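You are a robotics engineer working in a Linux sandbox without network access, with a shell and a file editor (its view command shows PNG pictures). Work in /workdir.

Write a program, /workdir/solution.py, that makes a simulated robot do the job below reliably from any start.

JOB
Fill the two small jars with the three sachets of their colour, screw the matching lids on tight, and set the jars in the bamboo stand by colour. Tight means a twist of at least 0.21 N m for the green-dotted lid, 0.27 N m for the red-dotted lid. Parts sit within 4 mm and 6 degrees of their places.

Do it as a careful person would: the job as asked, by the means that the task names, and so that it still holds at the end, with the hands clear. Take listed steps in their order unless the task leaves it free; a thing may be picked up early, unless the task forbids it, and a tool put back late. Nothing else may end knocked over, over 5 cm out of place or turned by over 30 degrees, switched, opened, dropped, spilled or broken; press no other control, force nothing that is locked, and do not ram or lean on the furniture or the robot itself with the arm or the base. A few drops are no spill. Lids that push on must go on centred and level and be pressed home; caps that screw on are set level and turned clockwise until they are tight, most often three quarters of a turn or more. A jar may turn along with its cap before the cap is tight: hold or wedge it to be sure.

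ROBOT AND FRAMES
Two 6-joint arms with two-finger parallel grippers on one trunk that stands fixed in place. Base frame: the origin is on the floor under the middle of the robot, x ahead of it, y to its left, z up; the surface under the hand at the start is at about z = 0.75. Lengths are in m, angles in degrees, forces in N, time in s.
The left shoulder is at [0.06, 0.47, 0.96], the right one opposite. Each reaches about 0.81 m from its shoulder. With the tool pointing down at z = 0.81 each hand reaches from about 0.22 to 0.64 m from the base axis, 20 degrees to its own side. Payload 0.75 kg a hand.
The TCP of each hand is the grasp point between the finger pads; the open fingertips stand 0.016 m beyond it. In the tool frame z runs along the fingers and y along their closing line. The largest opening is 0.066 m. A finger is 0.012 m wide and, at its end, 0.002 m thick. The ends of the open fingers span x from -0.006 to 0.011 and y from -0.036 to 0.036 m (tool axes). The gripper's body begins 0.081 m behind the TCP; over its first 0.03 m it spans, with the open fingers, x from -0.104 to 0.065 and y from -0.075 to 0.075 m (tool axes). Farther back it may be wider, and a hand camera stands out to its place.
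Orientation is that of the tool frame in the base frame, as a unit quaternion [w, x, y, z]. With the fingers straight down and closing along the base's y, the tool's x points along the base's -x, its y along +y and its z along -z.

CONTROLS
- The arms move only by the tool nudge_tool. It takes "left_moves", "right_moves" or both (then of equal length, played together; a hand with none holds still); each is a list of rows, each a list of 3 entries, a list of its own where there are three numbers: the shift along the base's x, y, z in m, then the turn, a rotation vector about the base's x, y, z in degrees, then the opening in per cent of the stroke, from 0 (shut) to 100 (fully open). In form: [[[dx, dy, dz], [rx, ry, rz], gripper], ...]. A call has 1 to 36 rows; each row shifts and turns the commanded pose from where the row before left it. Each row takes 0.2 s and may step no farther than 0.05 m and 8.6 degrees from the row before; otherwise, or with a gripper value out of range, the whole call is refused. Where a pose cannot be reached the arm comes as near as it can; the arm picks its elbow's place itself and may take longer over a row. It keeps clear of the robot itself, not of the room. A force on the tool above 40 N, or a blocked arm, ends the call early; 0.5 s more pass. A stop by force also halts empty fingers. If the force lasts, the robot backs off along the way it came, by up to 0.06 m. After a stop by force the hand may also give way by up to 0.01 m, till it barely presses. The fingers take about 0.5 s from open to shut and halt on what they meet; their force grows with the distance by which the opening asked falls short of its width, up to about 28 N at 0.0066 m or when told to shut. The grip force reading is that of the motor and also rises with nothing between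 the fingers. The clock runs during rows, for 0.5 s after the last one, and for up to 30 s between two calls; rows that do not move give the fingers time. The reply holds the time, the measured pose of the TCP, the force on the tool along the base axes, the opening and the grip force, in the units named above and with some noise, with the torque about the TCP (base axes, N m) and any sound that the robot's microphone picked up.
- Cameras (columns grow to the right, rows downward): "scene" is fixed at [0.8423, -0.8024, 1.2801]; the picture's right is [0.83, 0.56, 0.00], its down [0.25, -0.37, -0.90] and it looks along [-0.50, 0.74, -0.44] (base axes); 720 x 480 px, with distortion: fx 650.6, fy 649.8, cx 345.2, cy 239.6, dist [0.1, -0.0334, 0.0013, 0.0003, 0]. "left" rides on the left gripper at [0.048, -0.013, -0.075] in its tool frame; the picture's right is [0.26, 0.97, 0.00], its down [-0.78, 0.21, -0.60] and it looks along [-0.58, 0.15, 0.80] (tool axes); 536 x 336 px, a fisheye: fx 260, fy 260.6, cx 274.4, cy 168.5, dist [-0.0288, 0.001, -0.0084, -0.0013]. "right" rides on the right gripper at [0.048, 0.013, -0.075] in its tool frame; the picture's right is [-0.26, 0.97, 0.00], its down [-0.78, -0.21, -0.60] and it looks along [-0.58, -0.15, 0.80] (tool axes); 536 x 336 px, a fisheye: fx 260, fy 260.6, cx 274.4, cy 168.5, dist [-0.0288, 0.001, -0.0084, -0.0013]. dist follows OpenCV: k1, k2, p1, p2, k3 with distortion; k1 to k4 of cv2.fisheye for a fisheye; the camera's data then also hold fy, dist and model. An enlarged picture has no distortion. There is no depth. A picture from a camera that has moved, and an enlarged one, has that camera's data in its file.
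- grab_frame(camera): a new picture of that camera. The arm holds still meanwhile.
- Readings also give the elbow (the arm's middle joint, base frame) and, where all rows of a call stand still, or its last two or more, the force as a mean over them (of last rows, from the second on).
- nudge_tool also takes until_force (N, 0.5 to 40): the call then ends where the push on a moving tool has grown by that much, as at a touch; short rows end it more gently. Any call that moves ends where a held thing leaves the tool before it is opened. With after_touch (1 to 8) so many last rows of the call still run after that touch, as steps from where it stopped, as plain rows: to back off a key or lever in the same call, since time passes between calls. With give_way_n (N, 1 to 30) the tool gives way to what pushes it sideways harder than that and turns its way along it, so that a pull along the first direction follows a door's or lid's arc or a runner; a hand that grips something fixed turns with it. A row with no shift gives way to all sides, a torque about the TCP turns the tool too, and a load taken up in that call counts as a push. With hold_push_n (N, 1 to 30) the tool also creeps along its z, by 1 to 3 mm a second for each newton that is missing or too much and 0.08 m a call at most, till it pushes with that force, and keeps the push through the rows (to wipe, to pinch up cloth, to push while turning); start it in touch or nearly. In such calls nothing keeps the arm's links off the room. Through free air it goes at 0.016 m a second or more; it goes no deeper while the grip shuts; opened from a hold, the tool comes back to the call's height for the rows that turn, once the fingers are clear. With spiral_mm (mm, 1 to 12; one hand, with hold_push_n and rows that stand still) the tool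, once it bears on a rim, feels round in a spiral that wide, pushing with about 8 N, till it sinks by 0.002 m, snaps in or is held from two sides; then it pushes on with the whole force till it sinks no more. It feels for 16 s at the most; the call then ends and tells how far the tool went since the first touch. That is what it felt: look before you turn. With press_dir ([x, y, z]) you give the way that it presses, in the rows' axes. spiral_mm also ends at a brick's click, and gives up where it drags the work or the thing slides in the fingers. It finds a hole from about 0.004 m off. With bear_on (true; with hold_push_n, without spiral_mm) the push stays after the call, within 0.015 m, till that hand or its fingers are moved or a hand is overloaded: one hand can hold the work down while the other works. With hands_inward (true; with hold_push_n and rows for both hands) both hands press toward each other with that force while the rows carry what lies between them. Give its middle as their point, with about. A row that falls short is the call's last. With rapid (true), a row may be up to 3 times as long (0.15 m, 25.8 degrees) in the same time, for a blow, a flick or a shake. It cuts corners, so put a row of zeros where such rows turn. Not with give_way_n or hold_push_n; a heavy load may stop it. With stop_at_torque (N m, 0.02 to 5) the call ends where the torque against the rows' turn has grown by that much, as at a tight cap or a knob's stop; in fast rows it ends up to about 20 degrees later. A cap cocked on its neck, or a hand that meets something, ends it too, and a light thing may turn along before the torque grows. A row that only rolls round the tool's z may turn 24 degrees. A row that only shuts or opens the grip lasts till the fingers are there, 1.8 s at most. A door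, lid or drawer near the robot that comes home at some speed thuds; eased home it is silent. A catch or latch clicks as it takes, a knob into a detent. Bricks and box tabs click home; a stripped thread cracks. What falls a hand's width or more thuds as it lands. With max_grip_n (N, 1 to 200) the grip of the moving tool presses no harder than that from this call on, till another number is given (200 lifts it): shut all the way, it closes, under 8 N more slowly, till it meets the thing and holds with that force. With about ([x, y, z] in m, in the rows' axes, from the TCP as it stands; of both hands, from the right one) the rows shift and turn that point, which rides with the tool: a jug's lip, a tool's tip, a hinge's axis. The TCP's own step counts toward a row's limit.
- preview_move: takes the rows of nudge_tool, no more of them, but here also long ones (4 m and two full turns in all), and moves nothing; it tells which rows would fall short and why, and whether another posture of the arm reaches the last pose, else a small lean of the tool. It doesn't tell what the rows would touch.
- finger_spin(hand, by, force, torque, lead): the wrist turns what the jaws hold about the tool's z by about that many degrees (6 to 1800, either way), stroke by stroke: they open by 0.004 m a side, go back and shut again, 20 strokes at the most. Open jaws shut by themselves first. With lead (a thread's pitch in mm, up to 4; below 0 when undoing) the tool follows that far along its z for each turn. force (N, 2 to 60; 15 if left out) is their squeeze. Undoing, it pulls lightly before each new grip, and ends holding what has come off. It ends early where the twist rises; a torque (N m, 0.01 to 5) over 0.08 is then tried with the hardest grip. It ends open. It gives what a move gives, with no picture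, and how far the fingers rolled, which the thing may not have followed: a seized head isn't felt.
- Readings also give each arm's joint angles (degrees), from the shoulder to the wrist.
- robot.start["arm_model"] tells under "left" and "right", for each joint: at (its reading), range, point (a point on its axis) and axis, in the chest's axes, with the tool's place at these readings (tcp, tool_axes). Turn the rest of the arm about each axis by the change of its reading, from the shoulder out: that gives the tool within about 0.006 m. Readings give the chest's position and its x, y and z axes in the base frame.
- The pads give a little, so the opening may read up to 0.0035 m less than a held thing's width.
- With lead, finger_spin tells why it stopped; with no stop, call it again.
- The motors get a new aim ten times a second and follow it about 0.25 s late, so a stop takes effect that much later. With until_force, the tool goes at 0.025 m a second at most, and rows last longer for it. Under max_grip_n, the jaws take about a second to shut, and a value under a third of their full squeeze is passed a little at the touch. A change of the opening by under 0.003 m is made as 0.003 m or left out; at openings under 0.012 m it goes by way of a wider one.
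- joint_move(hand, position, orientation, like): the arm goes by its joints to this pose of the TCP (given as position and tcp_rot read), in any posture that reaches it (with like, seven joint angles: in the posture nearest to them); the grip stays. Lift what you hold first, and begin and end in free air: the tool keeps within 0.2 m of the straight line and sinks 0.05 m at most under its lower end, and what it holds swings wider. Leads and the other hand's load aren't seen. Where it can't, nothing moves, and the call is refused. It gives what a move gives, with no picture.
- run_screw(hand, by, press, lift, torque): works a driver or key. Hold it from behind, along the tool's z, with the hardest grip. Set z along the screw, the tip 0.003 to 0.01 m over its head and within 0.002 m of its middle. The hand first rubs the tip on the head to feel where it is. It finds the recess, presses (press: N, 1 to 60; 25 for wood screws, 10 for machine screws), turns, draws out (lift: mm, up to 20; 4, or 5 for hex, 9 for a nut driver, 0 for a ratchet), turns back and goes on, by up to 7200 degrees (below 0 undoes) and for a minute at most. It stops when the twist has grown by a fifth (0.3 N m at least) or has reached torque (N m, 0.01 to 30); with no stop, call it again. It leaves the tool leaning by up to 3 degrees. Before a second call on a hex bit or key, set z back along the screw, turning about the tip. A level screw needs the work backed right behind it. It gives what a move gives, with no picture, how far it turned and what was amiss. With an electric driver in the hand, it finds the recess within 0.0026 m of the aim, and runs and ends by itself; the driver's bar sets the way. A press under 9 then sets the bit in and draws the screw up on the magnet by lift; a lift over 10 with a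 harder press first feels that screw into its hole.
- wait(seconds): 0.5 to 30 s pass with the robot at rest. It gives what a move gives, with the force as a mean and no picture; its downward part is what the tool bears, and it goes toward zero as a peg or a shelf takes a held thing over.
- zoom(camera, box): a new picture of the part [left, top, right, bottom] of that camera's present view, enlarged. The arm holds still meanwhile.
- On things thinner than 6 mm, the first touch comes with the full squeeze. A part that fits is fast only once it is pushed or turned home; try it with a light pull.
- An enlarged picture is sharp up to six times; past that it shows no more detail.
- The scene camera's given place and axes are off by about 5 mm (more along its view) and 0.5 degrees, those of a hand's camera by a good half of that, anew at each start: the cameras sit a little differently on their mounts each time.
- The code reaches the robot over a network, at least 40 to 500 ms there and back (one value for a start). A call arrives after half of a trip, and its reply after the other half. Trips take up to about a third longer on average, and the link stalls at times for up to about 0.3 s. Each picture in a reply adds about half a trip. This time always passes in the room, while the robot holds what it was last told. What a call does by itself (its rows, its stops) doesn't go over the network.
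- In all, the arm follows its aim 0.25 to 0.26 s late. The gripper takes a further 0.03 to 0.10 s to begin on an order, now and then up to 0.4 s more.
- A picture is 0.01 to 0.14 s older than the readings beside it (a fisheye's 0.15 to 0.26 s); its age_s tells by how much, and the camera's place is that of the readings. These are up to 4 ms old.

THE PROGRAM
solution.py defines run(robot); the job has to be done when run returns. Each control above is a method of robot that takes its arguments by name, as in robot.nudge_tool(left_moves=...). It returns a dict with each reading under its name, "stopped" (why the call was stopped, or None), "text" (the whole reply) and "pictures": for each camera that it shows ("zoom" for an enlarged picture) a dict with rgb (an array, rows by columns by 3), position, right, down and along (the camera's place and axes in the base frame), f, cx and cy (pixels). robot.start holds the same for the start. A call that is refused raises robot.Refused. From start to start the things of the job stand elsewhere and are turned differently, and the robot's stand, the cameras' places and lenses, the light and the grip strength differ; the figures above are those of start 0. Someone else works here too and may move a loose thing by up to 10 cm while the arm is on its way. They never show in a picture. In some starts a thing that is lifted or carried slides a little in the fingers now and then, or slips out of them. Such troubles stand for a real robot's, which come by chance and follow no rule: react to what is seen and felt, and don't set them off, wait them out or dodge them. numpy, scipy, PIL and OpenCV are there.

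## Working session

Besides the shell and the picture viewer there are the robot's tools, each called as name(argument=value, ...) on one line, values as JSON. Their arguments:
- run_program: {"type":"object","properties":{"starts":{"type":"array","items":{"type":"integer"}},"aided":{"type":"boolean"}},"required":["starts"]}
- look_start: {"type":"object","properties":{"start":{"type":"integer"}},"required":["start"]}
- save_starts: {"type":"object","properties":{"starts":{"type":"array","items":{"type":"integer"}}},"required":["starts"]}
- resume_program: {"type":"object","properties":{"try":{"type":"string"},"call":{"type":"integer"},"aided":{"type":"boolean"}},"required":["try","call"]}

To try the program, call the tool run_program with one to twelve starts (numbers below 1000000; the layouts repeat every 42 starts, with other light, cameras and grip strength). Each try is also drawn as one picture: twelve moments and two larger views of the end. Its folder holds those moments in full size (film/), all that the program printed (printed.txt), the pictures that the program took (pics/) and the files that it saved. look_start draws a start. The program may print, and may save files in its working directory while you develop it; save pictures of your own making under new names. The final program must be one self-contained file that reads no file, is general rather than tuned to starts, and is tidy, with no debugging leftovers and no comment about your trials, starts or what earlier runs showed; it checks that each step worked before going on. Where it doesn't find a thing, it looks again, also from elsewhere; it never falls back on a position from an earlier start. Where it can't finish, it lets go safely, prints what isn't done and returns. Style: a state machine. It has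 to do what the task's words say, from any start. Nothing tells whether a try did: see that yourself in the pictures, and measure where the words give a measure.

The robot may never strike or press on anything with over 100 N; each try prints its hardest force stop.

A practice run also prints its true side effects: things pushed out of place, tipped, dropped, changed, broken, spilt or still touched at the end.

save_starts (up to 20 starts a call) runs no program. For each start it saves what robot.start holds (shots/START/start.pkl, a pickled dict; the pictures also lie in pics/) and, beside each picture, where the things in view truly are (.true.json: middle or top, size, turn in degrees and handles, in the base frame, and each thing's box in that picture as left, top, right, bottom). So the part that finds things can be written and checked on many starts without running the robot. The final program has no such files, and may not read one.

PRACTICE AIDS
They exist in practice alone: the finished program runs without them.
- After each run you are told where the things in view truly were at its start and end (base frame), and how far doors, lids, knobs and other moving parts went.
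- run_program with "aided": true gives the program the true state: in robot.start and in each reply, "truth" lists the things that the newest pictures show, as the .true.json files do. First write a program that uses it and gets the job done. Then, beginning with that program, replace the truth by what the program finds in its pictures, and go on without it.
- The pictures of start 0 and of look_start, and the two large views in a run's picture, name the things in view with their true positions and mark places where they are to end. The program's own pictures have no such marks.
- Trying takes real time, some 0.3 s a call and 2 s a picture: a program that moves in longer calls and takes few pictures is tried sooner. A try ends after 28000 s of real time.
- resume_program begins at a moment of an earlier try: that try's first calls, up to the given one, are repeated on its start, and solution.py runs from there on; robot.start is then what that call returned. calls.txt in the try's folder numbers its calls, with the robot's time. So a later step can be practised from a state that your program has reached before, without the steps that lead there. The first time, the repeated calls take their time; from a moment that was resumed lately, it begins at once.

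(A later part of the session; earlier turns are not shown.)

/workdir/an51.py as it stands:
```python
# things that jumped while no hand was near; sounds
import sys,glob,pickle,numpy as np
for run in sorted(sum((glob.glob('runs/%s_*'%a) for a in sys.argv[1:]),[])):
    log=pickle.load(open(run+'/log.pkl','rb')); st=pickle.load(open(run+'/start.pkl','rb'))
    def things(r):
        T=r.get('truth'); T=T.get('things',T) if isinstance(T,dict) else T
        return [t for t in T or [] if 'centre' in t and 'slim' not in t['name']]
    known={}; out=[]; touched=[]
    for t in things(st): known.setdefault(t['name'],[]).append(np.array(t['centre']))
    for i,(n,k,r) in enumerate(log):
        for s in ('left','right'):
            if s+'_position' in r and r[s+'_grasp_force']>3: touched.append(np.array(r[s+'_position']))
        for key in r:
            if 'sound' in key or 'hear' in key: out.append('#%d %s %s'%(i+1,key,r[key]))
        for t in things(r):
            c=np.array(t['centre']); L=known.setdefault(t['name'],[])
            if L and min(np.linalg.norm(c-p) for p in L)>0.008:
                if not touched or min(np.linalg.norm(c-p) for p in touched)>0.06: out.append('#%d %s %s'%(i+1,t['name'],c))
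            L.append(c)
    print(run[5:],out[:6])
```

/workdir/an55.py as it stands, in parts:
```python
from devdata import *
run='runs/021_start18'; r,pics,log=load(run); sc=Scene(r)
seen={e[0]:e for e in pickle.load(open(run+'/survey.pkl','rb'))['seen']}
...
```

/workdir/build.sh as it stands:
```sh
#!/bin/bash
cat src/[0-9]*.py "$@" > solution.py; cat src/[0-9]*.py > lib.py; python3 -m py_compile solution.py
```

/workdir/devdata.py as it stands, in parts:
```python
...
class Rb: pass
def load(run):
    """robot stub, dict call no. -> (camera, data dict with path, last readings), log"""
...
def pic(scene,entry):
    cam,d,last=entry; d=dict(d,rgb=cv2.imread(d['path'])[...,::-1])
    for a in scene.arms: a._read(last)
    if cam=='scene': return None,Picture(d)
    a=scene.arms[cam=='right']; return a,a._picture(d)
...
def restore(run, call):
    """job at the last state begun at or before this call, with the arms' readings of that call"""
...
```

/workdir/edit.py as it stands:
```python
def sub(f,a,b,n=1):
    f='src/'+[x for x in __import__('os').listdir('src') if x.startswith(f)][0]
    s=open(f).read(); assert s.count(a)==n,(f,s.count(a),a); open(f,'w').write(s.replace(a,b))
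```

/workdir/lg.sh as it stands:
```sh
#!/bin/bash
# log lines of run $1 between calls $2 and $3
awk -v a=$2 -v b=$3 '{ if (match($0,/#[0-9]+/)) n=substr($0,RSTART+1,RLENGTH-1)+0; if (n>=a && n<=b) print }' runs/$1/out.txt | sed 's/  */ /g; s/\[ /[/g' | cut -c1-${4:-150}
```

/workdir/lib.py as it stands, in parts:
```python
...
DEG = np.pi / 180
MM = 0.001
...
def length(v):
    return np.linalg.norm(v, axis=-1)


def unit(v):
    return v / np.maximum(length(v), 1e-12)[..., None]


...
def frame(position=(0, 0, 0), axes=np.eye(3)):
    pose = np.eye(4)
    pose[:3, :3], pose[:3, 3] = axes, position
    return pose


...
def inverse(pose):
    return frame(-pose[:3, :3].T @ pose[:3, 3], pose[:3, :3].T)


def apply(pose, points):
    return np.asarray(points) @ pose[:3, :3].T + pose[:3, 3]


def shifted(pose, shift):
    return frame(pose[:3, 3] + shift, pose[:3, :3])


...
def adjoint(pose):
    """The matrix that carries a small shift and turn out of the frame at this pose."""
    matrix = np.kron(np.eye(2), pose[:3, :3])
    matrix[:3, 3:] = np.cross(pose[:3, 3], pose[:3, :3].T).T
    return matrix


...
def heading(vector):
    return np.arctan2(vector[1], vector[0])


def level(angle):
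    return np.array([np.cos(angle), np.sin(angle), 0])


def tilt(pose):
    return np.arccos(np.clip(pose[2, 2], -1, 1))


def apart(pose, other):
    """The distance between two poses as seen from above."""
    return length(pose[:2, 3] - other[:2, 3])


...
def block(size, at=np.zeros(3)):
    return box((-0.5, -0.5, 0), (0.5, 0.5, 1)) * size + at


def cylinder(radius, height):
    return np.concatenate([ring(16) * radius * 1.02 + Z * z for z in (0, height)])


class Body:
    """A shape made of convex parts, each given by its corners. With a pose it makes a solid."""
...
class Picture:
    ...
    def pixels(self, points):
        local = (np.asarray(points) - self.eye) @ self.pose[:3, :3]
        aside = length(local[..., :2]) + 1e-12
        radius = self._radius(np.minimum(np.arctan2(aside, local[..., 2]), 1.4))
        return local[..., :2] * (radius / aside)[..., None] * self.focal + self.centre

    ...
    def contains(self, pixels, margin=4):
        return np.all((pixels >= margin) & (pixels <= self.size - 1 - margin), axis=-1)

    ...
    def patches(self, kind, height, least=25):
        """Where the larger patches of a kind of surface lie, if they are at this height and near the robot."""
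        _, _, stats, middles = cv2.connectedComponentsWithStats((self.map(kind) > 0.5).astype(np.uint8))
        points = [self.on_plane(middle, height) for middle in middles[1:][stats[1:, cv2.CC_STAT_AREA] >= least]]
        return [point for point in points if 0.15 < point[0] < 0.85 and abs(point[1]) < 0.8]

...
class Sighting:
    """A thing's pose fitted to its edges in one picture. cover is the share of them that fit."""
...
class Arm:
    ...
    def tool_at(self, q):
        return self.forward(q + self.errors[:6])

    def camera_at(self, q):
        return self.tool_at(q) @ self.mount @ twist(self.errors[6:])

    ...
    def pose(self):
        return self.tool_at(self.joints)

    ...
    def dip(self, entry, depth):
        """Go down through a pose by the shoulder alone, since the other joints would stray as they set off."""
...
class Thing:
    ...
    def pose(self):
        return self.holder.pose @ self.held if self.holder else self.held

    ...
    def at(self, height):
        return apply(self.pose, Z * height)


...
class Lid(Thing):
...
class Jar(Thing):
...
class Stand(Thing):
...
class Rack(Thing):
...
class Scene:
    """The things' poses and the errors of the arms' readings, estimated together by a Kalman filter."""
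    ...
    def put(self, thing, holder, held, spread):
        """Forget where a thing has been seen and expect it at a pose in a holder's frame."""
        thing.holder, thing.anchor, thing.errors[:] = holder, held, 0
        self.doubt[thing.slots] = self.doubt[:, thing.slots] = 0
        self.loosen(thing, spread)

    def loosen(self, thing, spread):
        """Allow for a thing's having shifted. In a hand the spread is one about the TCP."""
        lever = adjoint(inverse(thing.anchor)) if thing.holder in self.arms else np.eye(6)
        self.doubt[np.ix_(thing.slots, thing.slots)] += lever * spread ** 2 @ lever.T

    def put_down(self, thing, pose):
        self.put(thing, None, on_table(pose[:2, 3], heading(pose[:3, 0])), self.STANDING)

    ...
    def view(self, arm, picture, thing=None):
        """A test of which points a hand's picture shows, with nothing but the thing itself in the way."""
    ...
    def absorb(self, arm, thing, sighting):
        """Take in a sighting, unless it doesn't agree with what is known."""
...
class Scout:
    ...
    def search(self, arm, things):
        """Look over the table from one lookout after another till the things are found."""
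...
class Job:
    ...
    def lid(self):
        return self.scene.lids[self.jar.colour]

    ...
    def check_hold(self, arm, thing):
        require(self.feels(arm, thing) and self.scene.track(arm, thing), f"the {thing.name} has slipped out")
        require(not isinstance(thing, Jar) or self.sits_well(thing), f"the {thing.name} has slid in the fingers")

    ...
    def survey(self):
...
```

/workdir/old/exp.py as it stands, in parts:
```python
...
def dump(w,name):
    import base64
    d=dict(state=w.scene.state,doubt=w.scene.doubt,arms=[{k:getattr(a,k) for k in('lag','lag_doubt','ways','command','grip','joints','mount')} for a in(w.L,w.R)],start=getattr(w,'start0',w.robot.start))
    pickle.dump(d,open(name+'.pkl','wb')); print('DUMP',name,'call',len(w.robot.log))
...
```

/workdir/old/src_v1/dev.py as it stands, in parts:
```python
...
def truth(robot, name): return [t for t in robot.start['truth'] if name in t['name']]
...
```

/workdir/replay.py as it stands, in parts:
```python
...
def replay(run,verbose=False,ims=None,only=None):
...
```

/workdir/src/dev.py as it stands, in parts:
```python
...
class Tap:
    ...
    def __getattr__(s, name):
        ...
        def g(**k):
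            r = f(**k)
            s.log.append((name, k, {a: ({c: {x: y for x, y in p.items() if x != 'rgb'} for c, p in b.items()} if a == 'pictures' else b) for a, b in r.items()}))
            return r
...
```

```bash
cd /workdir && cat > an63.py <<'EOF'
from devdata import *
import sys,re
def TH(r):
    T=r.get('truth'); T=T.get('things',T) if isinstance(T,dict) else T
    return [t for t in T or [] if 'centre' in t]
res=[]
for run in sorted(glob.glob('runs/%s_*'%sys.argv[1])):
    log=pickle.load(open(run+'/log.pkl','rb')); L=open(run+'/out.txt').read().split('\n'); jar=None; state=''
    for n,l in enumerate(L):
        if l.startswith('#'): state=l.split()[1]
        m=re.search(r'#(\d+) sight . (\w+) jar OK.*now \[([^\]]*)\]',l)
        if m: jar=np.array(m.group(3).split(),float)
        if ' dip ' in l and state=='set_lid':
            m=re.search(r'#(\d+) sight r (\S+) lid OK.*now \[([^\]]*)\] y(\S+) t(\S+)',L[n+1])
            if not m: continue
            c=int(m.group(1)); lid=np.array(m.group(3).split(),float); T=TH(log[c-1][2]); tl=[t for t in T if t['name'].startswith(m.group(2))][0]
            tj=None
            for k in range(c,0,-1):
                J=[t for t in TH(log[k-1][2]) if t['name']=='small jar' and length(np.array(t['centre'][:2])-tl['centre'][:2])<0.02]
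                if J: tj=J[0]; break
            true=(np.array(tl['centre'])-tj['centre'])*1000-[0,0,75]
            res.append((run[9:],c,(lid-jar)[:2],true,tl['tilt'],tj['tilt'],float(m.group(5)),c-k))
last=None
for r in res:
    if len(sys.argv)>2 and r[0][5:] not in sys.argv[2:]: continue
    print(r[0],r[1],'est',r[2],'true',r[3].round(),'tilts',r[4],r[5],r[6],'age',r[7])
pickle.dump(res,open('tmp/dips.pkl','wb'))
import collections
C=collections.defaultdict(lambda:[0,0])
for r in res: C[round(float(length(r[3][:2])),1)][int(r[3][2]<-4)]+=1
print('true offset: [rim, in]',sorted(C.items()))
EOF
python3 an63.py 023 0 14 24 | sed 's/  */ /g; s/\[ /[/g'
```

```text
start0 274 est [-0.4 -1.2] true [0. 1. -9.] tilts 1 1 0.5 age 0
start0 399 est [1.1 1.2] true [1. 2. -1.] tilts 2 0 2.3 age 0
start0 408 est [0.4 1.7] true [0. 2. 0.] tilts 0 0 0.2 age 0
start0 416 est [1.3 -2.2] true [1. -2. 0.] tilts 0 0 0.1 age 0
start0 422 est [-1.2 -0.7] true [-2. -1. 0.] tilts 1 0 1.0 age 0
start0 429 est [0.5 -1. ] true [1. -1. -5.] tilts 8 0 7.6 age 0
start0 442 est [-0.7 1.4] true [-2. 1. 0.] tilts 1 0 0.6 age 0
start0 454 est [-0.6 -2.3] true [-1. -2. 0.] tilts 0 0 0.3 age 0
start0 462 est [3.2 -1.8] true [3. -2. 0.] tilts 1 0 0.2 age 0
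start0 494 est [0. -0.7] true [-1. 0. -8.] tilts 1 1 0.5 age 0
start14 275 est [-0.4 0.1] true [1. 5. 0.] tilts 1 0 0.1 age 0
start14 282 est [-0.7 1.7] true [1. 6. 0.] tilts 1 0 0.1 age 0
start14 295 est [-0.1 -1.6] true [1. 3. 0.] tilts 1 0 0.3 age 0
start14 308 est [-1.5 -0.5] true [0. 4. 0.] tilts 0 0 0.1 age 0
start14 314 est [1.7 -0.2] true [4. 4. 0.] tilts 0 0 0.1 age 0
start14 321 est [-2.3 0.9] true [-1. 5. 0.] tilts 0 0 0.3 age 0
start14 334 est [-2.9 -2.5] true [-1. 3. 0.] tilts 0 0 0.2 age 0
start14 342 est [0.9 1.7] true [3. 6. 0.] tilts 0 0 0.1 age 0
start14 376 est [-0.7 0.8] true [0. 1. -8.] tilts 1 1 0.4 age 0
start14 486 est [-0.7 0.1] true [3. 4. 0.] tilts 0 0 0.4 age 0
start14 492 est [-1.7 1.9] true [2. 6. 0.] tilts 0 0 0.3 age 0
start14 505 est [-1. -2.1] true [3. 2. -1.] tilts 3 0 2.3 age 0
start14 511 est [-2.9 -0.7] true [1. 3. 0.] tilts 0 0 0.4 age 0
start14 523 est [1.6 0.7] true [5. 4. 0.] tilts 1 0 0.3 age 0
start14 529 est [-2.8 1.6] true [1. 5. 0.] tilts 0 0 0.2 age 0
start14 538 est [-3.5 -3.7] true [0. 1. -9.] tilts 0 0 0.4 age 0
start24 282 est [-3. -0.3] true [3. 1. -5.] tilts 10 0 9.6 age 0
start24 288 est [-3.3 1.4] true [1. 2. 0.] tilts 1 0 0.4 age 0
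start24 297 est [-2. -1.6] true [2. -1. 0.] tilts 2 0 1.7 age 0
start24 302 est [-4.9 -0.9] true [-1. 1. -8.] tilts 1 1 0.5 age 0
start24 443 est [-0.9 1. ] true [3. 4. 0.] tilts 1 0 1.2 age 0
start24 449 est [-2.1 2.8] true [3. 5. 0.] tilts 0 0 0.3 age 0
start24 462 est [-1.4 -1.7] true [4. 1. 0.] tilts 1 1 0.4 age 0
start24 468 est [-3.5 -0.8] true [2. 2. 0.] tilts 1 1 0.4 age 0
start24 473 est [2. 0.8] true [6. 3. 0.] tilts 1 1 0.4 age 0
start24 479 est [-3.9 1.6] true [1. 4. 0.] tilts 1 1 0.2 age 0
start24 492 est [-2.3 -2.2] true [1. 0. 0.] tilts 1 1 0.2 age 0
start24 499 est [0.1 2.4] true [4. 5. 0.] tilts 1 1 0.4 age 0
start24 523 est [0.4 1.2] true [2. 2. 0.] tilts 1 0 0.7 age 0
start24 536 est [-0.8 3.2] true [1. 5. 0.] tilts 0 0 0.2 age 0
start24 542 est [1.2 -0.2] true [3. 2. 0.] tilts 1 0 0.9 age 0
start24 555 est [-1.5 -0.2] true [0. 1. -9.] tilts 1 1 0.8 age 0
true offset: [rim, in] [(0.0, [0, 6]), (1.0, [2, 10]), (1.4, [1, 4]), (2.0, [1, 1]), (2.2, [11, 1]), (2.8, [3, 0]), (3.0, [1, 0]), (3.2, [8, 1]), (3.6, [5, 0]), (4.0, [4, 0]), (4.1, [2, 0]), (4.2, [0, 1]), (4.5, [1, 0]), (5.0, [4, 0]), (5.1, [4, 0]), (5.4, [2, 0]), (5.7, [1, 0]), (5.8, [1, 0]), (6.1, [2, 0]), (6.3, [1, 0]), (6.4, [2, 0]), (6.7, [2, 0])]
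```

```bash
cd /workdir && ./lg.sh 023_start14 245 276 190 | grep -v settle; echo; ./lg.sh 023_start14 345 376 190 | grep -E "red|set_lid"; echo; ./lg.sh 023_start24 255 282 190 | grep -v settle
```

```text
 #248 sight l red jar OK cov 0.78 odd 3.2 saw [-1.3 -0.7 -1.6] now [284.7 -58. -0.2] y92 t0.0 ERR [-3.3 -0. -0.2] tilt 0/0.0
 #253 sight l red jar OK cov 0.72 odd 1.9 saw [0.8 -0.4 -0.2] now [285.2 -57.7 -0.3] y92 t0.0 ERR [-3.8 -0.7 -0.3] tilt 0/0.0
#253 pick_lid red jar t 435 open 56.8 65.9
 #256 sight r red jar OK cov 0.67 odd 5.5 saw [-0.9 -1.3 0.7] now [286. -51.6 0.2] y89 t0.1 ERR [-3. 6.5 0.2] tilt 0/0.1
 #258 sight r red jar OK cov 0.76 odd 5.4 saw [1.6 -1.8 -4. ] now [287.1 -51.8 -0.2] y101 t0.1 ERR [-2. 6.3 -1.2] tilt 0/0.1
 #260 sight r red-dotted lid OK cov 1.00 odd 5.3 saw [2.9 3.8 2.5] now [346.1 -226. -0. ] y-1 t0.0 ERR [-2.9 0. -0. ] tilt 0/0.0
#263 lift_lid red jar t 453 open 56.8 57.5
 #264 touch r [0.6 -0.4 0.4] [-0.2 -0.4 -0. ] F [-0.2, -0.8, -0.6]
 #265 sight r red-dotted lid OK cov 1.00 odd 0.8 saw [0.6 0.9 0.6] now [347.8 -225.9 31. ] y40 t0.6 ERR [-2.3 0.1 0. ] tilt 0/0.6
#265 set_lid red jar t 455 open 56.8 57.5
 #268 sight r red-dotted lid OK cov 1.00 odd 0.4 saw [-0.8 0.6 -0.1] now [287.2 -52.4 154.4] y-148 t0.3 ERR [-3.8 0.5 0.4] tilt 0/0.3
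 #274 dip 6 calls [0.4 1.1 0.6] [-0.3 -0.2 -0.5] F [-4.3, -8.9, 2.1]
 #275 sight r red-dotted lid OK cov 1.00 odd 0.2 saw [-0.9 0.4 0.2] now [286.7 -51.7 134.7] y-149 t0.1 ERR [-4.3 0.3 0.7] tilt 1/0.1
 #276 touch r [0.4 -0.4 -2.2] [-0.1 -0.1 -0.4] F [4.5, 11.1, 1.1]

#345 recover red jar t 568 open 56.8 57.5
 #348 sight r red-dotted lid OK cov 1.00 odd 0.2 saw [-0.7 0.7 -0.1] now [288.2 -48.8 147.7] y-148 t0.1 ERR [-3.8 1.2 0.7] tilt 0/0.1
#348 find_again red jar t 572 open 65.9 57.5
#350 choose_step red jar t 582 open 65.9 57.5
#350 steady_jar red jar t 582 open 65.9 57.5
 #356 sight l red jar OK cov 0.80 odd 3.7 saw [0.1 -3.5 -0.3] now [287.2 -55.6 -0.6] y93 t0.3 ERR [-1.9 2.7 -0.6] tilt 0/0.3
 #365 sight l red jar OK cov 0.73 odd 2.9 saw [0.1 -0.9 0. ] now [288.1 -56.7 -0.6] y93 t0.3 ERR [-2. 0.6 -0.6] tilt 0/0.3
#365 set_lid red jar t 614 open 56.6 57.5
 #368 sight r red-dotted lid OK cov 1.00 odd 0.1 saw [-0.5 0.7 0. ] now [290.8 -57.5 154.7] y-149 t0.3 ERR [-3.2 0.6 0.7] tilt 1/0.3
 #376 sight r red-dotted lid OK cov 1.00 odd 0.4 saw [-0.3 1.1 0.2] now [287.4 -55.9 126.6] y-149 t0.4 ERR [-3.6 0.1 0.6] tilt 1/0.4
#376 screw_lid red jar t 634 open 56.6 57.5

 #259 sight l red jar OK cov 0.81 odd 1.3 saw [-1.8 0.1 -0.9] now [344.8 -164.2 0. ] y68 t0.0 ERR [-1.2 -0.2 0. ] tilt 0/0.0
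 #264 sight l red jar OK cov 0.83 odd 2.3 saw [0.4 -0.1 -0.1] now [345.3 -163.7 0. ] y67 t0.0 ERR [-0.7 0.3 0. ] tilt 0/0.0
#264 pick_lid red jar t 488 open 56.7 66.0
 #267 sight r red jar OK cov 0.63 odd 5.6 saw [0.5 -3. -1.7] now [352.9 -161.1 0.4] y72 t0.1 ERR [7. 3. 0.4] tilt 0/0.1
 #269 sight r red jar OK cov 0.69 odd 6.7 saw [-2.4 1.2 3. ] now [350.7 -163.5 0.5] y88 t0.1 ERR [4.8 0.7 0.5] tilt 0/0.1
 #271 sight r red-dotted lid OK cov 1.00 odd 2.6 saw [2.3 -0.2 -0.6] now [340.5 -400.8 -0.4] y-1 t0.0 ERR [2.5 -0.8 -0.4] tilt 0/0.0
#274 lift_lid red jar t 506 open 56.7 58.0
 #275 touch r [-1.1 -0.3 0.3] [-0.1 0.1 -0.1] F [-1.8, 1.3, -2.6]
 #276 sight r red-dotted lid OK cov 1.00 odd 0.4 saw [0.6 0.1 -0.2] now [340.2 -401.4 29.8] y14 t0.3 ERR [2.2 -0.4 -1.2] tilt 0/0.3
#276 set_lid red jar t 508 open 56.7 58.0
 #279 sight r red-dotted lid OK cov 1.00 odd 0.2 saw [-0.4 0.8 -0. ] now [349.1 -164.7 156.1] y-164 t0.6 ERR [0.2 -0.7 1.1] tilt 1/0.6
 #281 dip 2 calls [0.3 0.6 -5.5] [-0.4 0.4 0.1] F [1.9, 2.6, 2.5]
 #282 sight r red-dotted lid OK cov 1.00 odd 6.2 saw [-2.2 -0.1 0.6] now [347.7 -163.8 130.1] y-163 t9.6 ERR [-0.1 -0.3 1. ] tilt 10/9.6
```

```bash
cd /workdir && cat an40.py; python3 an40.py 023_start14 256 258 && cp tmp/m.png tmp/m1.png && python3 an40.py 023_start24 267 269 && python3 -c "
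import cv2,numpy as np
a,b=cv2.imread('tmp/m1.png'),cv2.imread('tmp/m.png'); print(a.shape,b.shape); cv2.imwrite('tmp/m.png',np.vstack([a,b]))"
```

```text
import sys
from devdata import *
run='runs/'+sys.argv[1]; r,pics,log=load(run); sc=Scene(r)
seen={e[0]:e for e in pickle.load(open(run+'/survey.pkl','rb'))['seen']}
ims=[];ids=[int(x) for x in sys.argv[2:]]
for i in ids:
    a,p=pic(sc,pics[i]); _,side,name,before,saw,cam,ok=seen[i]; p.pose=cam; th=[t for t in sc.things if t.name==name][0]
    im=draw(p,th,before,col=(255,255,0)); ims.append(draw(p,th,saw,im))
tile(ims,min(len(ims),3),labels=ids)
(536, 1072, 3) (536, 1072, 3)
```

View /workdir/tmp/m.png

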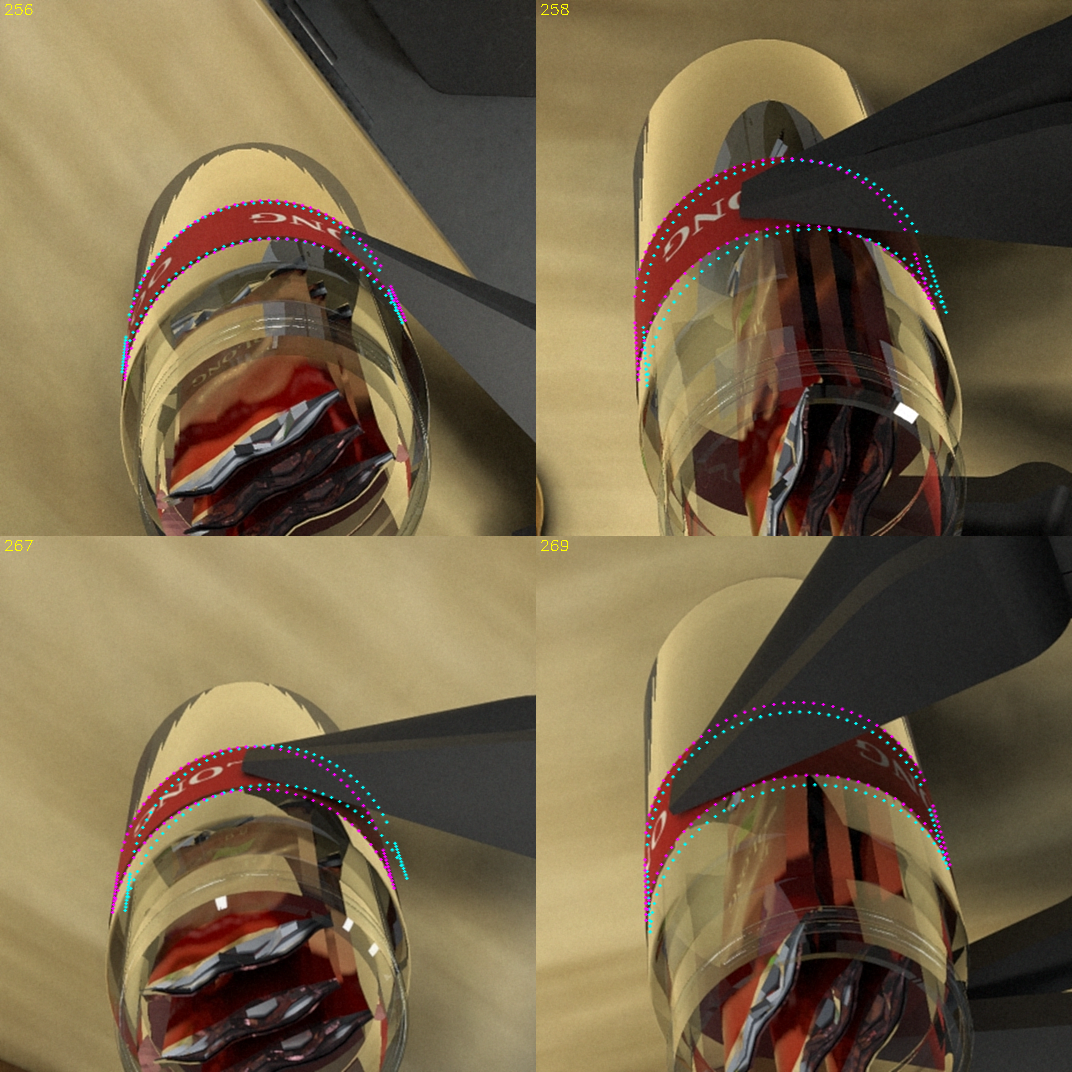

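```bash
cd /workdir && cat > an64.py <<'EOF'
from devdata import *
import sys,collections
G=collections.defaultdict(list)
for run in sorted(sum((glob.glob('runs/%s_*'%a) for a in sys.argv[1:]),[])):
    S=pickle.load(open(run+'/survey.pkl','rb'))
    for n,side,name,before,saw,cam,ok in S['seen']:
        if not ok or abs(before[2,3]-0.75)>0.002 or tilt(before)>0.4*DEG or name=='sachet': continue
        state=[s[1] for s in S['states'] if s[0]<n][-1]; h={'r':0.077,'d':0.0155,'k':0.003}.get(name[-1],0.01) if name!='stand' else 0.01
        if name=='stand' or name=='rack' or 'lid' in name: kind=name[-4:]
        else: kind='jar'
        c=apply(saw,Z*h); ray=c-cam[:3,3]; d=length(ray); u=ray/d; el=-np.arcsin(u[2])/DEG; f=level(heading(u)); s=np.cross(Z,f)
        e=c-apply(before,Z*h); up=np.cross(u,s)
        G[kind,side,state[:6] if kind=='jar' else '',int(el//25*25) if kind=='jar' else 0].append([d*1000,saw[:3,2]@f/DEG,saw[:3,2]@s/DEG,e@u*1000,e@up*1000,e@s*1000,(c[2]-0.75-h)*1000])
print('                          dist tiltF tiltS range up side dz')
for k,v in sorted(G.items()):
    v=np.array(v)
    if len(v)>5: print(*k,len(v),'med',np.median(v,0),'sd',(1.48*np.median(np.abs(v-np.median(v,0)),0))[1:],'p95',np.percentile(np.abs(v),95,axis=0)[1:4])
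EOF
python3 an64.py 021 023 | sed 's/  */ /g; s/\[ /[/g'
```

```text
 dist tiltF tiltS range up side dz
 lid right 0 257 med [288.1 0.1 -0. 0. 0.2 0.1 -0. ] sd [0.2 0.2 0.5 0.4 0.4 0.6] p95 [0.6 0.5 1.2]
jar left screw_ -25 54 med [134.9 -0.2 0. -0.4 0.2 0.6 0.1] sd [0.2 0.1 1.1 0.4 1.3 0.3] p95 [0.9 0.4 2.7]
jar left steady -25 96 med [108.3 -0.2 0.1 -0.2 0. 0.1 0. ] sd [0.2 0.2 0.6 0.4 0.7 0.5] p95 [0.5 0.4 2.6]
jar right find_a 25 18 med [369.6 -0.3 -0.1 -0.6 0.3 0. 0.7] sd [0.1 0.1 0.5 0.4 0.2 0.6] p95 [0.4 0.2 1.1]
jar right find_a 50 10 med [320.9 -0.2 -0. -0.8 0.3 -0.1 0.8] sd [0. 0. 0.5 0.7 0.6 0.3] p95 [0.3 0.1 1.6]
jar right pick_l 50 40 med [294.9 0.7 0. 0.1 -0.7 -0.1 -0. ] sd [0.9 0.4 1.5 1. 1.2 1.2] p95 [1.3 0.9 3.9]
jar right put_ja -25 72 med [135.7 0. -0. -1. 0.2 -0.1 0. ] sd [0.2 0.2 0.6 0.8 0.4 0.7] p95 [0.5 0.3 1.8]
jar right set_li 50 19 med [281.8 0. -0.2 0.7 -0.6 0.4 -0.6] sd [0.3 0.4 3.1 0.4 0.7 3.2] p95 [0.6 1. 5. ]
jar right survey 0 11 med [350. -0.2 -0.1 -0.1 0. -0.1 0.2] sd [0.1 0. 0.6 0.2 0.2 0.3] p95 [0.3 0.2 1. ]
jar right survey 25 141 med [307.8 -0.3 -0.1 -0.3 0.4 0.1 0.5] sd [0.1 0.1 0.8 0.4 0.5 0.6] p95 [0.7 0.3 3.2]
jar right survey 50 65 med [269.1 -0.2 -0.1 0.3 0.4 0.4 -0. ] sd [0.1 0.1 0.5 0.4 0.4 0.5] p95 [0.3 0.3 1.4]
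jar right take_j -25 114 med [130.8 -0.1 0. 0.2 0.3 -0.2 0.3] sd [0.2 0.2 0.7 0.7 0.9 0.8] p95 [0.4 0.4 1.6]
rack left 0 235 med [315.4 0.2 0.1 0. -0.2 -0. -0.3] sd [0.7 0.7 1.1 0.7 0.8 1.1] p95 [2.2 1.9 5.3]
rack right 0 18 med [595.8 -0. -0.1 0.4 -0.1 0. -0.4] sd [0.2 0.1 1.5 1. 0.5 0.5] p95 [0.4 0.5 4.9]
tand left 0 102 med [397.3 0.1 0.1 -0.3 0.2 0.3 0.6] sd [0.3 0.3 2.3 1.4 1.7 1.5] p95 [1.4 1.7 12.7]
tand right 0 177 med [389.9 0.3 -0. -0.4 -0.1 0. 0.4] sd [0.3 0.2 1.1 0.9 0.6 0.9] p95 [0.9 2.3 6. ]
```

```bash
cd /workdir && cat > an65.py <<'EOF'
# lid-over-jar error at the first touch, for several ways of weighing the sightings
from devdata import *
import sys,re,lib
def TH(r):
    T=r.get('truth'); T=T.get('things',T) if isinstance(T,dict) else T
    return [t for t in T or [] if 'centre' in t]
import os
cases=[]
if not os.path.exists('tmp/cases.pkl'):
  for run in sorted(glob.glob('runs/02[13]_*')):
    S=pickle.load(open(run+'/survey.pkl','rb')); st=S['states']
    for k,(n,name,_) in enumerate(st):
        if name=='pick_lid' and st[k-1][1]=='steady_jar':
            job,pics,log=restore(run[5:],n); sc=job.scene; lid=sc.lids[job.jar.colour]
            if lid.holder: continue
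            ev=[]; 
            for e in S['seen']:
                if e[0]>n and e[6] and e[1]=='right':
                    a,p=pic(sc,pics[e[0]]); th=[t for t in sc.things if t.name==e[2]][0]; p.pose=e[5]
                    s=Sighting(p,th,e[4],sc.view(a,p,th) if th is job.jar else lambda x:p.contains(p.pixels(x)),(3,)); p.rgb=p._maps=None
                    ev.append((e[2],s,e[3][2,3]>0.77))
                    if th is lid and apart(e[4],job.jar.pose)<0.012:
                        T=TH(log[e[0]-1][2]); tl=[t for t in T if t['name'].startswith(e[2])][0]; J=[t for t in T if t['name']=='small jar' and length(np.array(t['centre'][:2])-tl['centre'][:2])<0.02]
                        if J: cases.append((run[5:],n,ev,(np.array(tl['centre'])-J[0]['centre'])[:2]*1000))
                        break
  pickle.dump(cases,open('tmp/cases.pkl','wb'))
cases=pickle.load(open('tmp/cases.pkl','rb'))
def go(usejar,tiltnoise,rangenoise=0):
    E=[]
    for run,n,ev,true in cases:
        job,pics,log=restore(run,n); sc=job.scene; jar=job.jar; lid=sc.lids[jar.colour]; R=job.right
        for name,s,up in ev:
            R.joints=s.picture.joints; th=jar if 'jar' in name else lid; info=s.information
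            if th is jar and not usejar: continue
            if th is jar:
                A=adjoint(frame(Z*0.077)); ray=apply(inverse(s.pose),s.picture.eye)-Z*0.077; r=np.r_[ray*rangenoise,0,0,0]
                s.information=np.linalg.inv(np.linalg.inv(info)+A*np.r_[0,0,0,tiltnoise*DEG,tiltnoise*DEG,0]**2@A.T+np.outer(r,r))
            if up:
                if lid.holder is None: sc.put(lid,R,inverse(R.pose)@R.camera_at(R.joints)@inverse(s.picture.pose)@s.pose,sc.GRIPPED)
                sc.loosen(lid,sc.GRIPPED/2)
            if not sc.absorb(R,th,s): sc.loosen(th,sc.STANDING); sc.absorb(R,th,s)
            s.information=info
        E.append((lid.at(0.008)-jar.at(0.067))[:2]*1000-true)
    E=np.array(E); d=length(E); print(usejar,tiltnoise,rangenoise,'mean',E.mean(0),'median %.2f p80 %.2f max %.1f'%(np.median(d),np.percentile(d,80),d.max()),len(d),'<1.3:',(d<1.3).mean().round(2))
go(0,0);go(1,0);go(1,1);go(1,1,0.01);go(1,3,0.02)
EOF
python3 an65.py
```

```text
0 0 0 mean [ 0.2 -0.2] median 1.19 p80 1.89 max 2.6 38 <1.3: 0.61
1 0 0 mean [-0.7 -0.9] median 1.28 p80 2.69 max 4.6 38 <1.3: 0.5
1 1 0 mean [-0.2 -0. ] median 0.85 p80 1.30 max 2.1 38 <1.3: 0.79
1 1 0.01 mean [-0.1 -0. ] median 0.79 p80 1.19 max 2.0 38 <1.3: 0.87
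1 3 0.02 mean [-0.1  0. ] median 0.83 p80 1.21 max 2.0 38 <1.3: 0.82
```

```bash
cd /workdir && cat > tmp/e7.py <<'EOF'
from edit import sub
sub('30','''    least_cover, roughness = 0.6, 1.2

    def __init__''','''    least_cover, roughness, vagueness = 0.6, 1.2, 0.0

    def __init__''')
sub('30','''    def at(self, height):
        return apply(self.pose, Z * height)
''','''    def at(self, height):
        return apply(self.pose, Z * height)

    def misreading(self, eye):
        """The covariance of the errors in lean and distance that its fitted outline has as a whole."""
        ray, lever = eye - Z * self.eye_level, adjoint(frame(Z * self.eye_level))[:, 3:5]
        slide = np.r_[ray * 0.6, 0, 0, 0]
        return (self.vagueness_along(unit(ray)) ** 2) * (lever @ lever.T + np.outer(slide, slide))

    def vagueness_along(self, ray):
        return self.vagueness
''')
sub('30','''    def guesses(self, picture):
        points = picture.patches(self.colour, np.mean(self.BAND), 60)''','''    def vagueness_along(self, ray):
        return (0.2 + ray[2] ** 2) * DEG

    def guesses(self, picture):
        points = picture.patches(self.colour, np.mean(self.BAND), 60)''')
sub('40','''        noise += np.diag(thing.unseen)
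''','''        noise += np.diag(thing.unseen) + thing.misreading(back[:3, 3])
''')
EOF
python3 tmp/e7.py && ./build.sh src/dev.py && cat > an66.py <<'EOF'
# survey replay with stored sightings: errors after removing a rigid offset
from devdata import *
import os,replay,lib
if not os.path.exists('tmp/surveys.pkl'):
    out=[]
    for run in sorted(glob.glob('runs/023_*')+glob.glob('runs/021_*')):
        if run.endswith('021_start18'): continue
        r,pics,log=load(run); sc=Scene(r); S=pickle.load(open(run+'/survey.pkl','rb')); seen={e[0]:e for e in S['seen']}; ev=[]; end=S['states'][1][0]
        for i in sorted(pics):
            if i>end or pics[i][1]['kind']!='zoom': continue
            a,p=pic(sc,pics[i])
            if i not in seen:
                s=Sighting(p,sc.fingertips[a],a.pose,lambda x:p.contains(p.pixels(x)),(30,10,4)); name='tips'
                if s.cover<0.7: continue
                sc.absorb(a,sc.fingertips[a],s)
            else:
                _,side,name,before,saw,cam,ok=seen[i]; th=[t for t in sc.loose if t.name==name][0]
                if not ok: continue
                guess=p.pose@inverse(cam)@saw
                if not th.found: sc.put_down(th,guess)
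                s=Sighting(p,th,guess,sc.view(a,p,th),(5,3))
                if s.cover<0.3: continue
                sc.absorb(a,th,s)
            p.rgb=p._maps=None; ev.append((a.side,name,s))
        out.append((run,{k:(v if k!='pictures' else {c:dict(d,rgb=d['rgb'][:,:,:1].astype(np.uint8)) for c,d in v.items()}) for k,v in r.start.items()},ev))
    pickle.dump(out,open('tmp/surveys.pkl','wb'))
D=pickle.load(open('tmp/surveys.pkl','rb'))
def go(label):
    E=[];O=[];A=[]
    for run,start,ev in D:
        r=Rb(); r.start=start; sc=Scene(r)
        for side,name,s in ev:
            a=sc.arms[side=='right']; a.joints=s.picture.joints; th=sc.fingertips[a] if name=='tips' else [t for t in sc.loose if t.name==name][0]
            if not th.found: sc.put_down(th,a.camera_at(a.joints)@inverse(s.picture.pose)@s.pose)
            sc.absorb(a,th,s); O.append(s.oddness)
        T=replay.truth(int(run.split('start')[1])); P=np.array([t.pose[:2,3] for t in sc.loose]); Q=np.array([(T[t.name] if t.name in T else min(T['jars'],key=lambda j:apart(j,t.pose)))[:2,3] for t in sc.loose])
        d=P-Q; c=Q-Q.mean(0); perp=c[:,::-1]*[-1,1]; d-=d.mean(0); d-=perp*(d*perp).sum()/(perp**2).sum(); E.append(length(d)*1000)
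        fin=pickle.loads(pickle.load(open(run+'/survey.pkl','rb'))['states'][-1][2])['state']; A.append((sc.state[:24]-fin[:24]).reshape(2,12))
    E=np.array(E); A=np.array(A); print(label,'rms',np.round(np.sqrt((E**2).mean(0)),2).tolist(),'max %.1f'%E.max(),'odd p50/90/99',np.percentile(O,[50,90,99]),'joints vs end',np.round(np.sqrt((A[:,:,1:6]**2).mean((0,2)))/DEG,3).tolist())
old=Jar.vagueness_along; Jar.vagueness_along=lambda s,r:0; go('none'); Jar.vagueness_along=old; go('jar')
for ra,st,li in((.3,0,0),(.6,0,0),(.3,.2,0),(.3,.2,.1),(.6,.4,.2)):
    Rack.vagueness,Stand.vagueness,Lid.vagueness=ra*DEG,st*DEG,li*DEG; go(str((ra,st,li)))
EOF
python3 an66.py
```

```text
none rms [0.7, 0.81, 0.88, 0.77, 0.93, 3.03] max 12.8 odd p50/90/99 [1.7 3.2 6.4] joints vs end [0.247, 0.173]
jar rms [0.66, 0.8, 0.85, 0.76, 0.77, 3.01] max 12.7 odd p50/90/99 [1.3 3.  6.4] joints vs end [0.24, 0.175]
(0.3, 0, 0) rms [0.49, 0.49, 0.48, 0.59, 0.48, 0.67] max 1.4 odd p50/90/99 [1.2 2.7 5.3] joints vs end [0.263, 0.172]
(0.6, 0, 0) rms [0.5, 0.5, 0.48, 0.59, 0.48, 0.66] max 1.3 odd p50/90/99 [1.2 2.5 4.9] joints vs end [0.283, 0.171]
(0.3, 0.2, 0) rms [0.48, 0.5, 0.45, 0.54, 0.48, 0.68] max 1.5 odd p50/90/99 [1.1 2.4 4.8] joints vs end [0.24, 0.15]
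(0.3, 0.2, 0.1) rms [0.48, 0.5, 0.45, 0.55, 0.48, 0.68] max 1.5 odd p50/90/99 [1.1 2.3 4.8] joints vs end [0.24, 0.153]
(0.6, 0.4, 0.2) rms [0.5, 0.52, 0.43, 0.55, 0.48, 0.69] max 1.5 odd p50/90/99 [0.9 2.  3.7] joints vs end [0.253, 0.155]
```

```bash
cd /workdir && cat > tmp/e8.py <<'EOF'
from edit import sub
sub('30',"    least_cover, roughness, vagueness = 0.6, 1.2, 0.0\n","    least_cover, roughness, vagueness = 0.6, 1.2, (0, 0)\n")
sub('30','''        return (self.vagueness_along(unit(ray)) ** 2) * (lever @ lever.T + np.outer(slide, slide))

    def vagueness_along(self, ray):
        return self.vagueness
''','''        lean = np.interp(unit(ray)[2] ** 2, (0, 1), self.vagueness) * DEG
        return lean ** 2 * (lever @ lever.T + np.outer(slide, slide))
''')
sub('30','''    def vagueness_along(self, ray):
        return (0.2 + ray[2] ** 2) * DEG

''','')
sub('30','''edges stray from the outline, and unseen marks the shifts and turns that its outline doesn't tell.
''','''edges stray from the outline, vagueness by how many degrees its lean is misread from the side and from
    above, and unseen marks the shifts and turns that its outline doesn't tell.
''')
sub('30',"    body, width, is_round = Body(cylinder(RADIUS, HEIGHT)), 2 * RADIUS, True\n","    body, width = Body(cylinder(RADIUS, HEIGHT)), 2 * RADIUS\n    is_round, vagueness = True, (0.1, 0.1)\n")
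sub('30',"is_round, least_cover, eye_level = True, 0.4, np.mean(BAND)","is_round, least_cover, vagueness, eye_level = True, 0.4, (0.2, 1.2), np.mean(BAND)")
sub('30',"body, least_cover = Body(block(SIZE)), 0.52","body, least_cover, vagueness = Body(block(SIZE)), 0.52, (0.25, 0.25)")
sub('30',"    body = Body(block(PLATE), block((0.16, 0.062, POCKET[2])))","    body, vagueness = Body(block(PLATE), block((0.16, 0.062, POCKET[2]))), (0.4, 0.4)")
sub('20','''        for _ in range(8):
            errors = (goal - self.joints) * (1 - shoulder)
            if apart(self.tool_at(goal - errors), entry) < 0.4 * MM:''','''        for within in np.linspace(0.3, 0.9, 13) * MM:
            errors = (goal - self.joints) * (1 - shoulder)
            if apart(self.tool_at(goal - errors), entry) < within:''')
sub('60','''            best = (fits @ odds).argmax()
            right.dip(shifted(entry, offsets[best]) @ inverse(thing.held), depth)
            self.check_hold(right, thing)
''','''            right.dip(shifted(entry, offsets[(fits @ odds).argmax()]) @ inverse(thing.held), depth)
            beside = offsets - (thing.at(0) - entry[:3, 3]) * (1, 1, 0)
            self.check_hold(right, thing)
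''')
sub('60','''            odds[fits[best]] *= 0.1
''','''            odds[length(beside) < play] *= 0.1
''')
sub('60','(offsets - offsets[best]) @ thing.pose','beside @ thing.pose')
EOF
python3 tmp/e8.py && ./build.sh src/dev.py; python3 an51.py 023 | cut -c1-150; grep -h twist runs/023_start2[235]/out.txt | cut -c1-220 | grep -E "0\.[3-9]"; cat > solution.py <<'EOF'
def run(robot):
    def step(d):
        r = robot.nudge_tool(right_moves=[[[0, 0, 0], [0, 0, d], 0]])
        return "%.1f:%.2f" % (r["right_joint angles"][-1], r["right_wrist_torque"][2])
    print(*[step(0) for _ in range(3)])
    print("back", *[step(1.0) for _ in range(12)])
    print("forth", *[step(-1.0) for _ in range(16)])
    print("back", *[step(1.5) for _ in range(24)])
EOF
```

```text
023_start0 []
023_start14 []
023_start15 []
023_start18 []
023_start22 []
023_start23 []
023_start24 []
023_start25 []
023_start26 []
023_start27 []
    #341 twist [(-103, 0.07), (-91, 0.11), (-80, 0.32), (-77, 0.4), (-74, 0.43), (-71, 0.45), (-68, 0.56), (-65, 0.56)] sank 1.4 open 0.0585 0.0566
    #479 twist [(-138, 0.06), (-126, 0.09), (-116, 0.37), (-113, 0.36), (-110, 0.49), (-107, 0.48)] sank 0.6 open 0.0581 0.0562
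    #347 twist [(-127, 0.21), (-124, 0.19), (-121, 0.3), (-118, 0.38), (-116, 0.39), (-113, 0.48), (-110, 0.51), (-107, 0.5)] sank 0.6 open 0.0585 0.0565
    #493 twist [(-139, 0.14), (-127, 0.22), (-124, 0.24), (-122, 0.39), (-119, 0.31), (-116, 0.5), (-114, 0.5)] sank 0.5 open 0.0583 0.0568
    #344 twist [(-138, 0.11), (-127, 0.15), (-115, 0.3), (-113, 0.42), (-110, 0.5), (-107, 0.58)] sank 0.7 open 0.0581 0.0569
    #480 twist [(-139, 0.03), (-127, 0.04), (-115, 0.29), (-113, 0.36), (-110, 0.47), (-107, 0.42), (-104, 0.41), (-101, 0.45)] sank 1.0 open 0.0574 0.0566
```

resume_program(try="023_start22", call=341, aided=true)

```text
start 22: the program ran to its end; ended at 590 s after 55 calls; force stops 0; side effects: tj jar red is still touched; tj jar red/cap is still touched; picture: runs/024_start22/film.png
truly, at the start (base frame, m): bamboo jar stand middle [0.49, -0.088, 0.762], turned -23.0 degrees; small jar middle [0.46, -0.38, 0.817], turned -178.0 degrees; slim tea sachet middle [0.421, 0.178, 0.816], turned -81.0 degrees; slim tea sachet middle [0.439, 0.068, 0.816], turned -81.0 degrees; slim tea sachet middle [0.473, 0.13, 0.816], turned -81.0 degrees; small jar middle [0.449, -0.264, 0.817], turned 113.0 degrees; slim tea sachet middle [0.43, 0.123, 0.816], turned -81.0 degrees; slim tea sachet middle [0.464, 0.185, 0.816], turned -81.0 degrees; slim tea sachet middle [0.482, 0.075, 0.816], turned -81.0 degrees; green-dotted lid middle [0.316, -0.259, 0.758], turned -91.0 degrees; red-dotted lid middle [0.364, -0.37, 0.758], turned -65.0 degrees; sachet rack middle [0.451, 0.126, 0.775], turned -81.0 degrees; kitchen scale tare button middle [0.557, 0.041, 0.769], slid to -0.0 (shut 0.0, open 0.002); cereal bowl middle [0.63, -0.33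, 0.784], turned -90.0 degrees; kitchen scale middle [0.64, 0.1, 0.759], turned -87.0 degrees
truly, at the end (base frame, m): bamboo jar stand middle [0.49, -0.088, 0.762], turned -23.0 degrees; small jar middle [0.53, -0.401, 0.817], turned 156.0 degrees; slim tea sachet middle [0.543, -0.399, 0.815], turned -80.0 degrees; slim tea sachet middle [0.529, -0.405, 0.815], turned -80.0 degrees; slim tea sachet middle [0.536, -0.403, 0.815], turned -80.0 degrees; small jar middle [0.327, -0.082, 0.818], turned 139.0 degrees; slim tea sachet middle [0.331, -0.079, 0.816], turned -40.0 degrees; slim tea sachet middle [0.336, -0.072, 0.816], turned -40.0 degrees; slim tea sachet middle [0.322, -0.081, 0.816], turned -40.0 degrees; green-dotted lid middle [0.316, -0.259, 0.758], turned -91.0 degrees; red-dotted lid middle [0.326, -0.083, 0.88], turned 114.0 degrees; sachet rack middle [0.451, 0.126, 0.775], turned -81.0 degrees; kitchen scale tare button middle [0.557, 0.041, 0.769], slid to -0.0 (shut 0.0, open 0.002); kitchen scale middle [0.64, 0.1, 0.759], turned -87.0 degrees; cereal bowl middle [0.63, -0.33, 0.784], turned -90.0 degrees
truly, parts that move: kitchen scale tare button slides from 0 (shut) to 2 (open) mm: -0 at the start, -0 to -0 on the way, -0 at the end; printer power button slides from 0 (shut) to 2 (open) mm: -0 at the start, -0 to -0 on the way, -0 at the end; dial turns from 0 (shut) to 355 (open) degrees: 0 at the start, 0 to 0 on the way, 0 at the end
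-64.7:0.52 -64.6:0.49 -64.6:0.47
back -64.6:0.27 -64.7:0.03 -64.9:-0.20 -65.2:-0.46 -65.8:-0.51 -67.4:-0.54 -68.3:-0.51 -69.3:-0.45 -70.5:-0.45 -71.7:-0.42 -72.3:-0.40 -73.7:-0.38
forth -73.7:-0.21 -73.7:-0.04 -73.5:0.26 -73.0:0.39 -72.0:0.44 -71.2:0.43 -70.0:0.47 -69.4:0.45 -68.2:0.47 -67.3:0.43 -66.5:0.52 -64.9:0.53 -64.1:0.51 -63.1:0.53 -62.3:0.51 -60.6:0.51
back -60.6:0.13 -60.9:-0.25 -61.4:-0.48 -62.9:-0.55 -64.0:-0.60 -66.1:-0.52 -67.9:-0.49 -69.1:-0.57 -70.7:-0.54 -72.8:-0.41 -74.5:-0.41 -75.6:-0.42 -77.9:-0.29 -79.4:-0.27 -81.2:-0.24 -82.6:-0.24 -84.6:-0.19 -86.1:-0.12 -88.0:-0.12 -89.7:-0.05 -91.2:-0.05 -92.9:-0.06 -94.5:-0.04 -96.0:-0.10
```

```bash
cd /workdir && ./build.sh src/dev.py; cat > an67.py <<'EOF'
from devdata import *
import sys
for run in sorted(sum((glob.glob('runs/%s_*'%a) for a in sys.argv[1:]),[])):
    log=pickle.load(open(run+'/log.pkl','rb')); S=pickle.load(open(run+'/survey.pkl','rb'))['states']
    for (n,name,snap),(m,nx,_) in zip(S,S[1:]):
        if name=='screw_lid':
            R=[r for a,k,r in log[n:m] if a=='nudge_tool' and 'right_moves' in k and len(k['right_moves'])<3 and abs(k['right_moves'][0][1][2])>2]
            T=[r['right_wrist_torque'][2] for r in R]; k=next((i for i,t in enumerate(T) if t>0.25),len(T))
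            if R: print(run[5:].replace('_start',':'),pickle.loads(snap)['jar'][0],'grip',R[-1]['left_grasp_force'],R[-1]['right_grasp_force'],'free %.2f'%np.median(T[:k]),[int(t*100) for t in T[k:]])
EOF
python3 an67.py 021 023
```

```text
021:0 r grip 26.8 27.8 free 0.07 [41, 46, 55, 57, 5]
021:0 g grip 27.8 28.4 free 0.17 [26, 32, 21, 15, 26, 30, 28, 36, 36, 32, 35, 32, 36, 46, 46]
021:11 g grip 24.9 24.5 free 0.08 [36, 44, 43, 1]
021:11 r grip 24.8 24.5 free 0.10 [28, 34, 38, 41, 54, 57, -11]
021:13 r grip 33.3 32.9 free 0.11 [28, 31, 42, 41, 52, 66, -3]
021:13 g grip 32.9 32.5 free 0.11 [27, 32, 32, 34, 44, 45]
021:14 r grip 27.4 28.0 free 0.10 [35, 42, 44, 48, 57, 56, -7]
021:14 g grip 27.7 27.9 free 0.06 [30, 32, 40, 45, 0]
021:15 r grip 22.8 23.7 free 0.07 [26, 28, 30, 34, 41, 44, 40, 45, 54, 60, -2]
021:15 g grip 23.8 24.4 free 0.08 [27, 28, 39, 38, 47, 43, 4]
021:16 g grip 27.2 27.9 free 0.06 [33, 37, 41, 49, 50, 8]
021:16 r grip 27.7 27.5 free 0.09 [26, 32, 43, 49, 46, 52, 52, 2]
021:19 g grip 25.4 25.0 free 0.07 [35, 43, 45, 55, -6]
021:19 r grip 24.5 24.6 free 0.12 [31, 39, 41, 43, 50, 60, -7]
021:5 r grip 32.9 33.2 free 0.09 [30, 33, 38, 49, 48, -10]
021:5 g grip 32.6 32.0 free 0.08 [31, 33, 45, 45]
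021:7 r grip 33.0 33.2 free 0.11 [37, 50, 52, 3]
021:7 g grip 32.6 32.3 free 0.12 [44, 35, 39, 46, 45]
023:0 r grip 28.0 27.8 free 0.08 [31, 31, 35, 38, 55, 52]
023:0 g grip 27.7 27.6 free 0.09 [47, 44]
023:14 r grip 27.8 28.7 free 0.07 [26, 28, 35, 40, 46, 49, 54, 8]
023:14 g grip 26.3 27.9 free 0.07 [28, 25, 27, 42, 45, 47]
023:15 r grip 23.9 22.6 free 0.08 [28, 27, 32, 38, 47, 55, 53, -13]
023:15 g grip 23.8 24.0 free 0.08 [31, 36, 38, 43]
023:18 r grip 26.0 25.8 free 0.10 [34, 39, 39, 45, 48, 4]
023:18 g grip 26.6 25.1 free 0.06 [32, 37, 40, 50, 42, 50, 3]
023:22 r grip 30.4 33.1 free 0.09 [32, 40, 43, 45, 56, 56, -9]
023:22 g grip 32.9 33.2 free 0.06 [37, 36, 49, 48, 2]
023:23 r grip 23.7 23.7 free 0.08 [30, 38, 39, 48, 51, 50, 2]
023:23 g grip 23.4 24.1 free 0.09 [39, 31, 50, 50, -12]
023:24 r grip 33.1 33.0 free 0.12 [33, 34, 47, 46, 57, 59, 0]
023:24 g grip 32.2 32.5 free 0.10 [38, 42, 49, 55, 5]
023:25 r grip 32.3 33.2 free 0.08 [30, 42, 50, 57, 2]
023:25 g grip 32.8 33.2 free 0.05 [28, 36, 47, 42, 41, 45, 2]
023:26 r grip 31.9 32.4 free 0.11 [33, 39, 40, 50, 61, 9]
023:26 g grip 32.0 32.3 free 0.09 [31, 34, 39, 48, 52, 2]
023:27 r grip 30.8 30.9 free 0.09 [34, 38, 49, 53]
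023:27 g grip 31.0 30.8 free 0.09 [30, 33, 37, 44, 48, -7]
```

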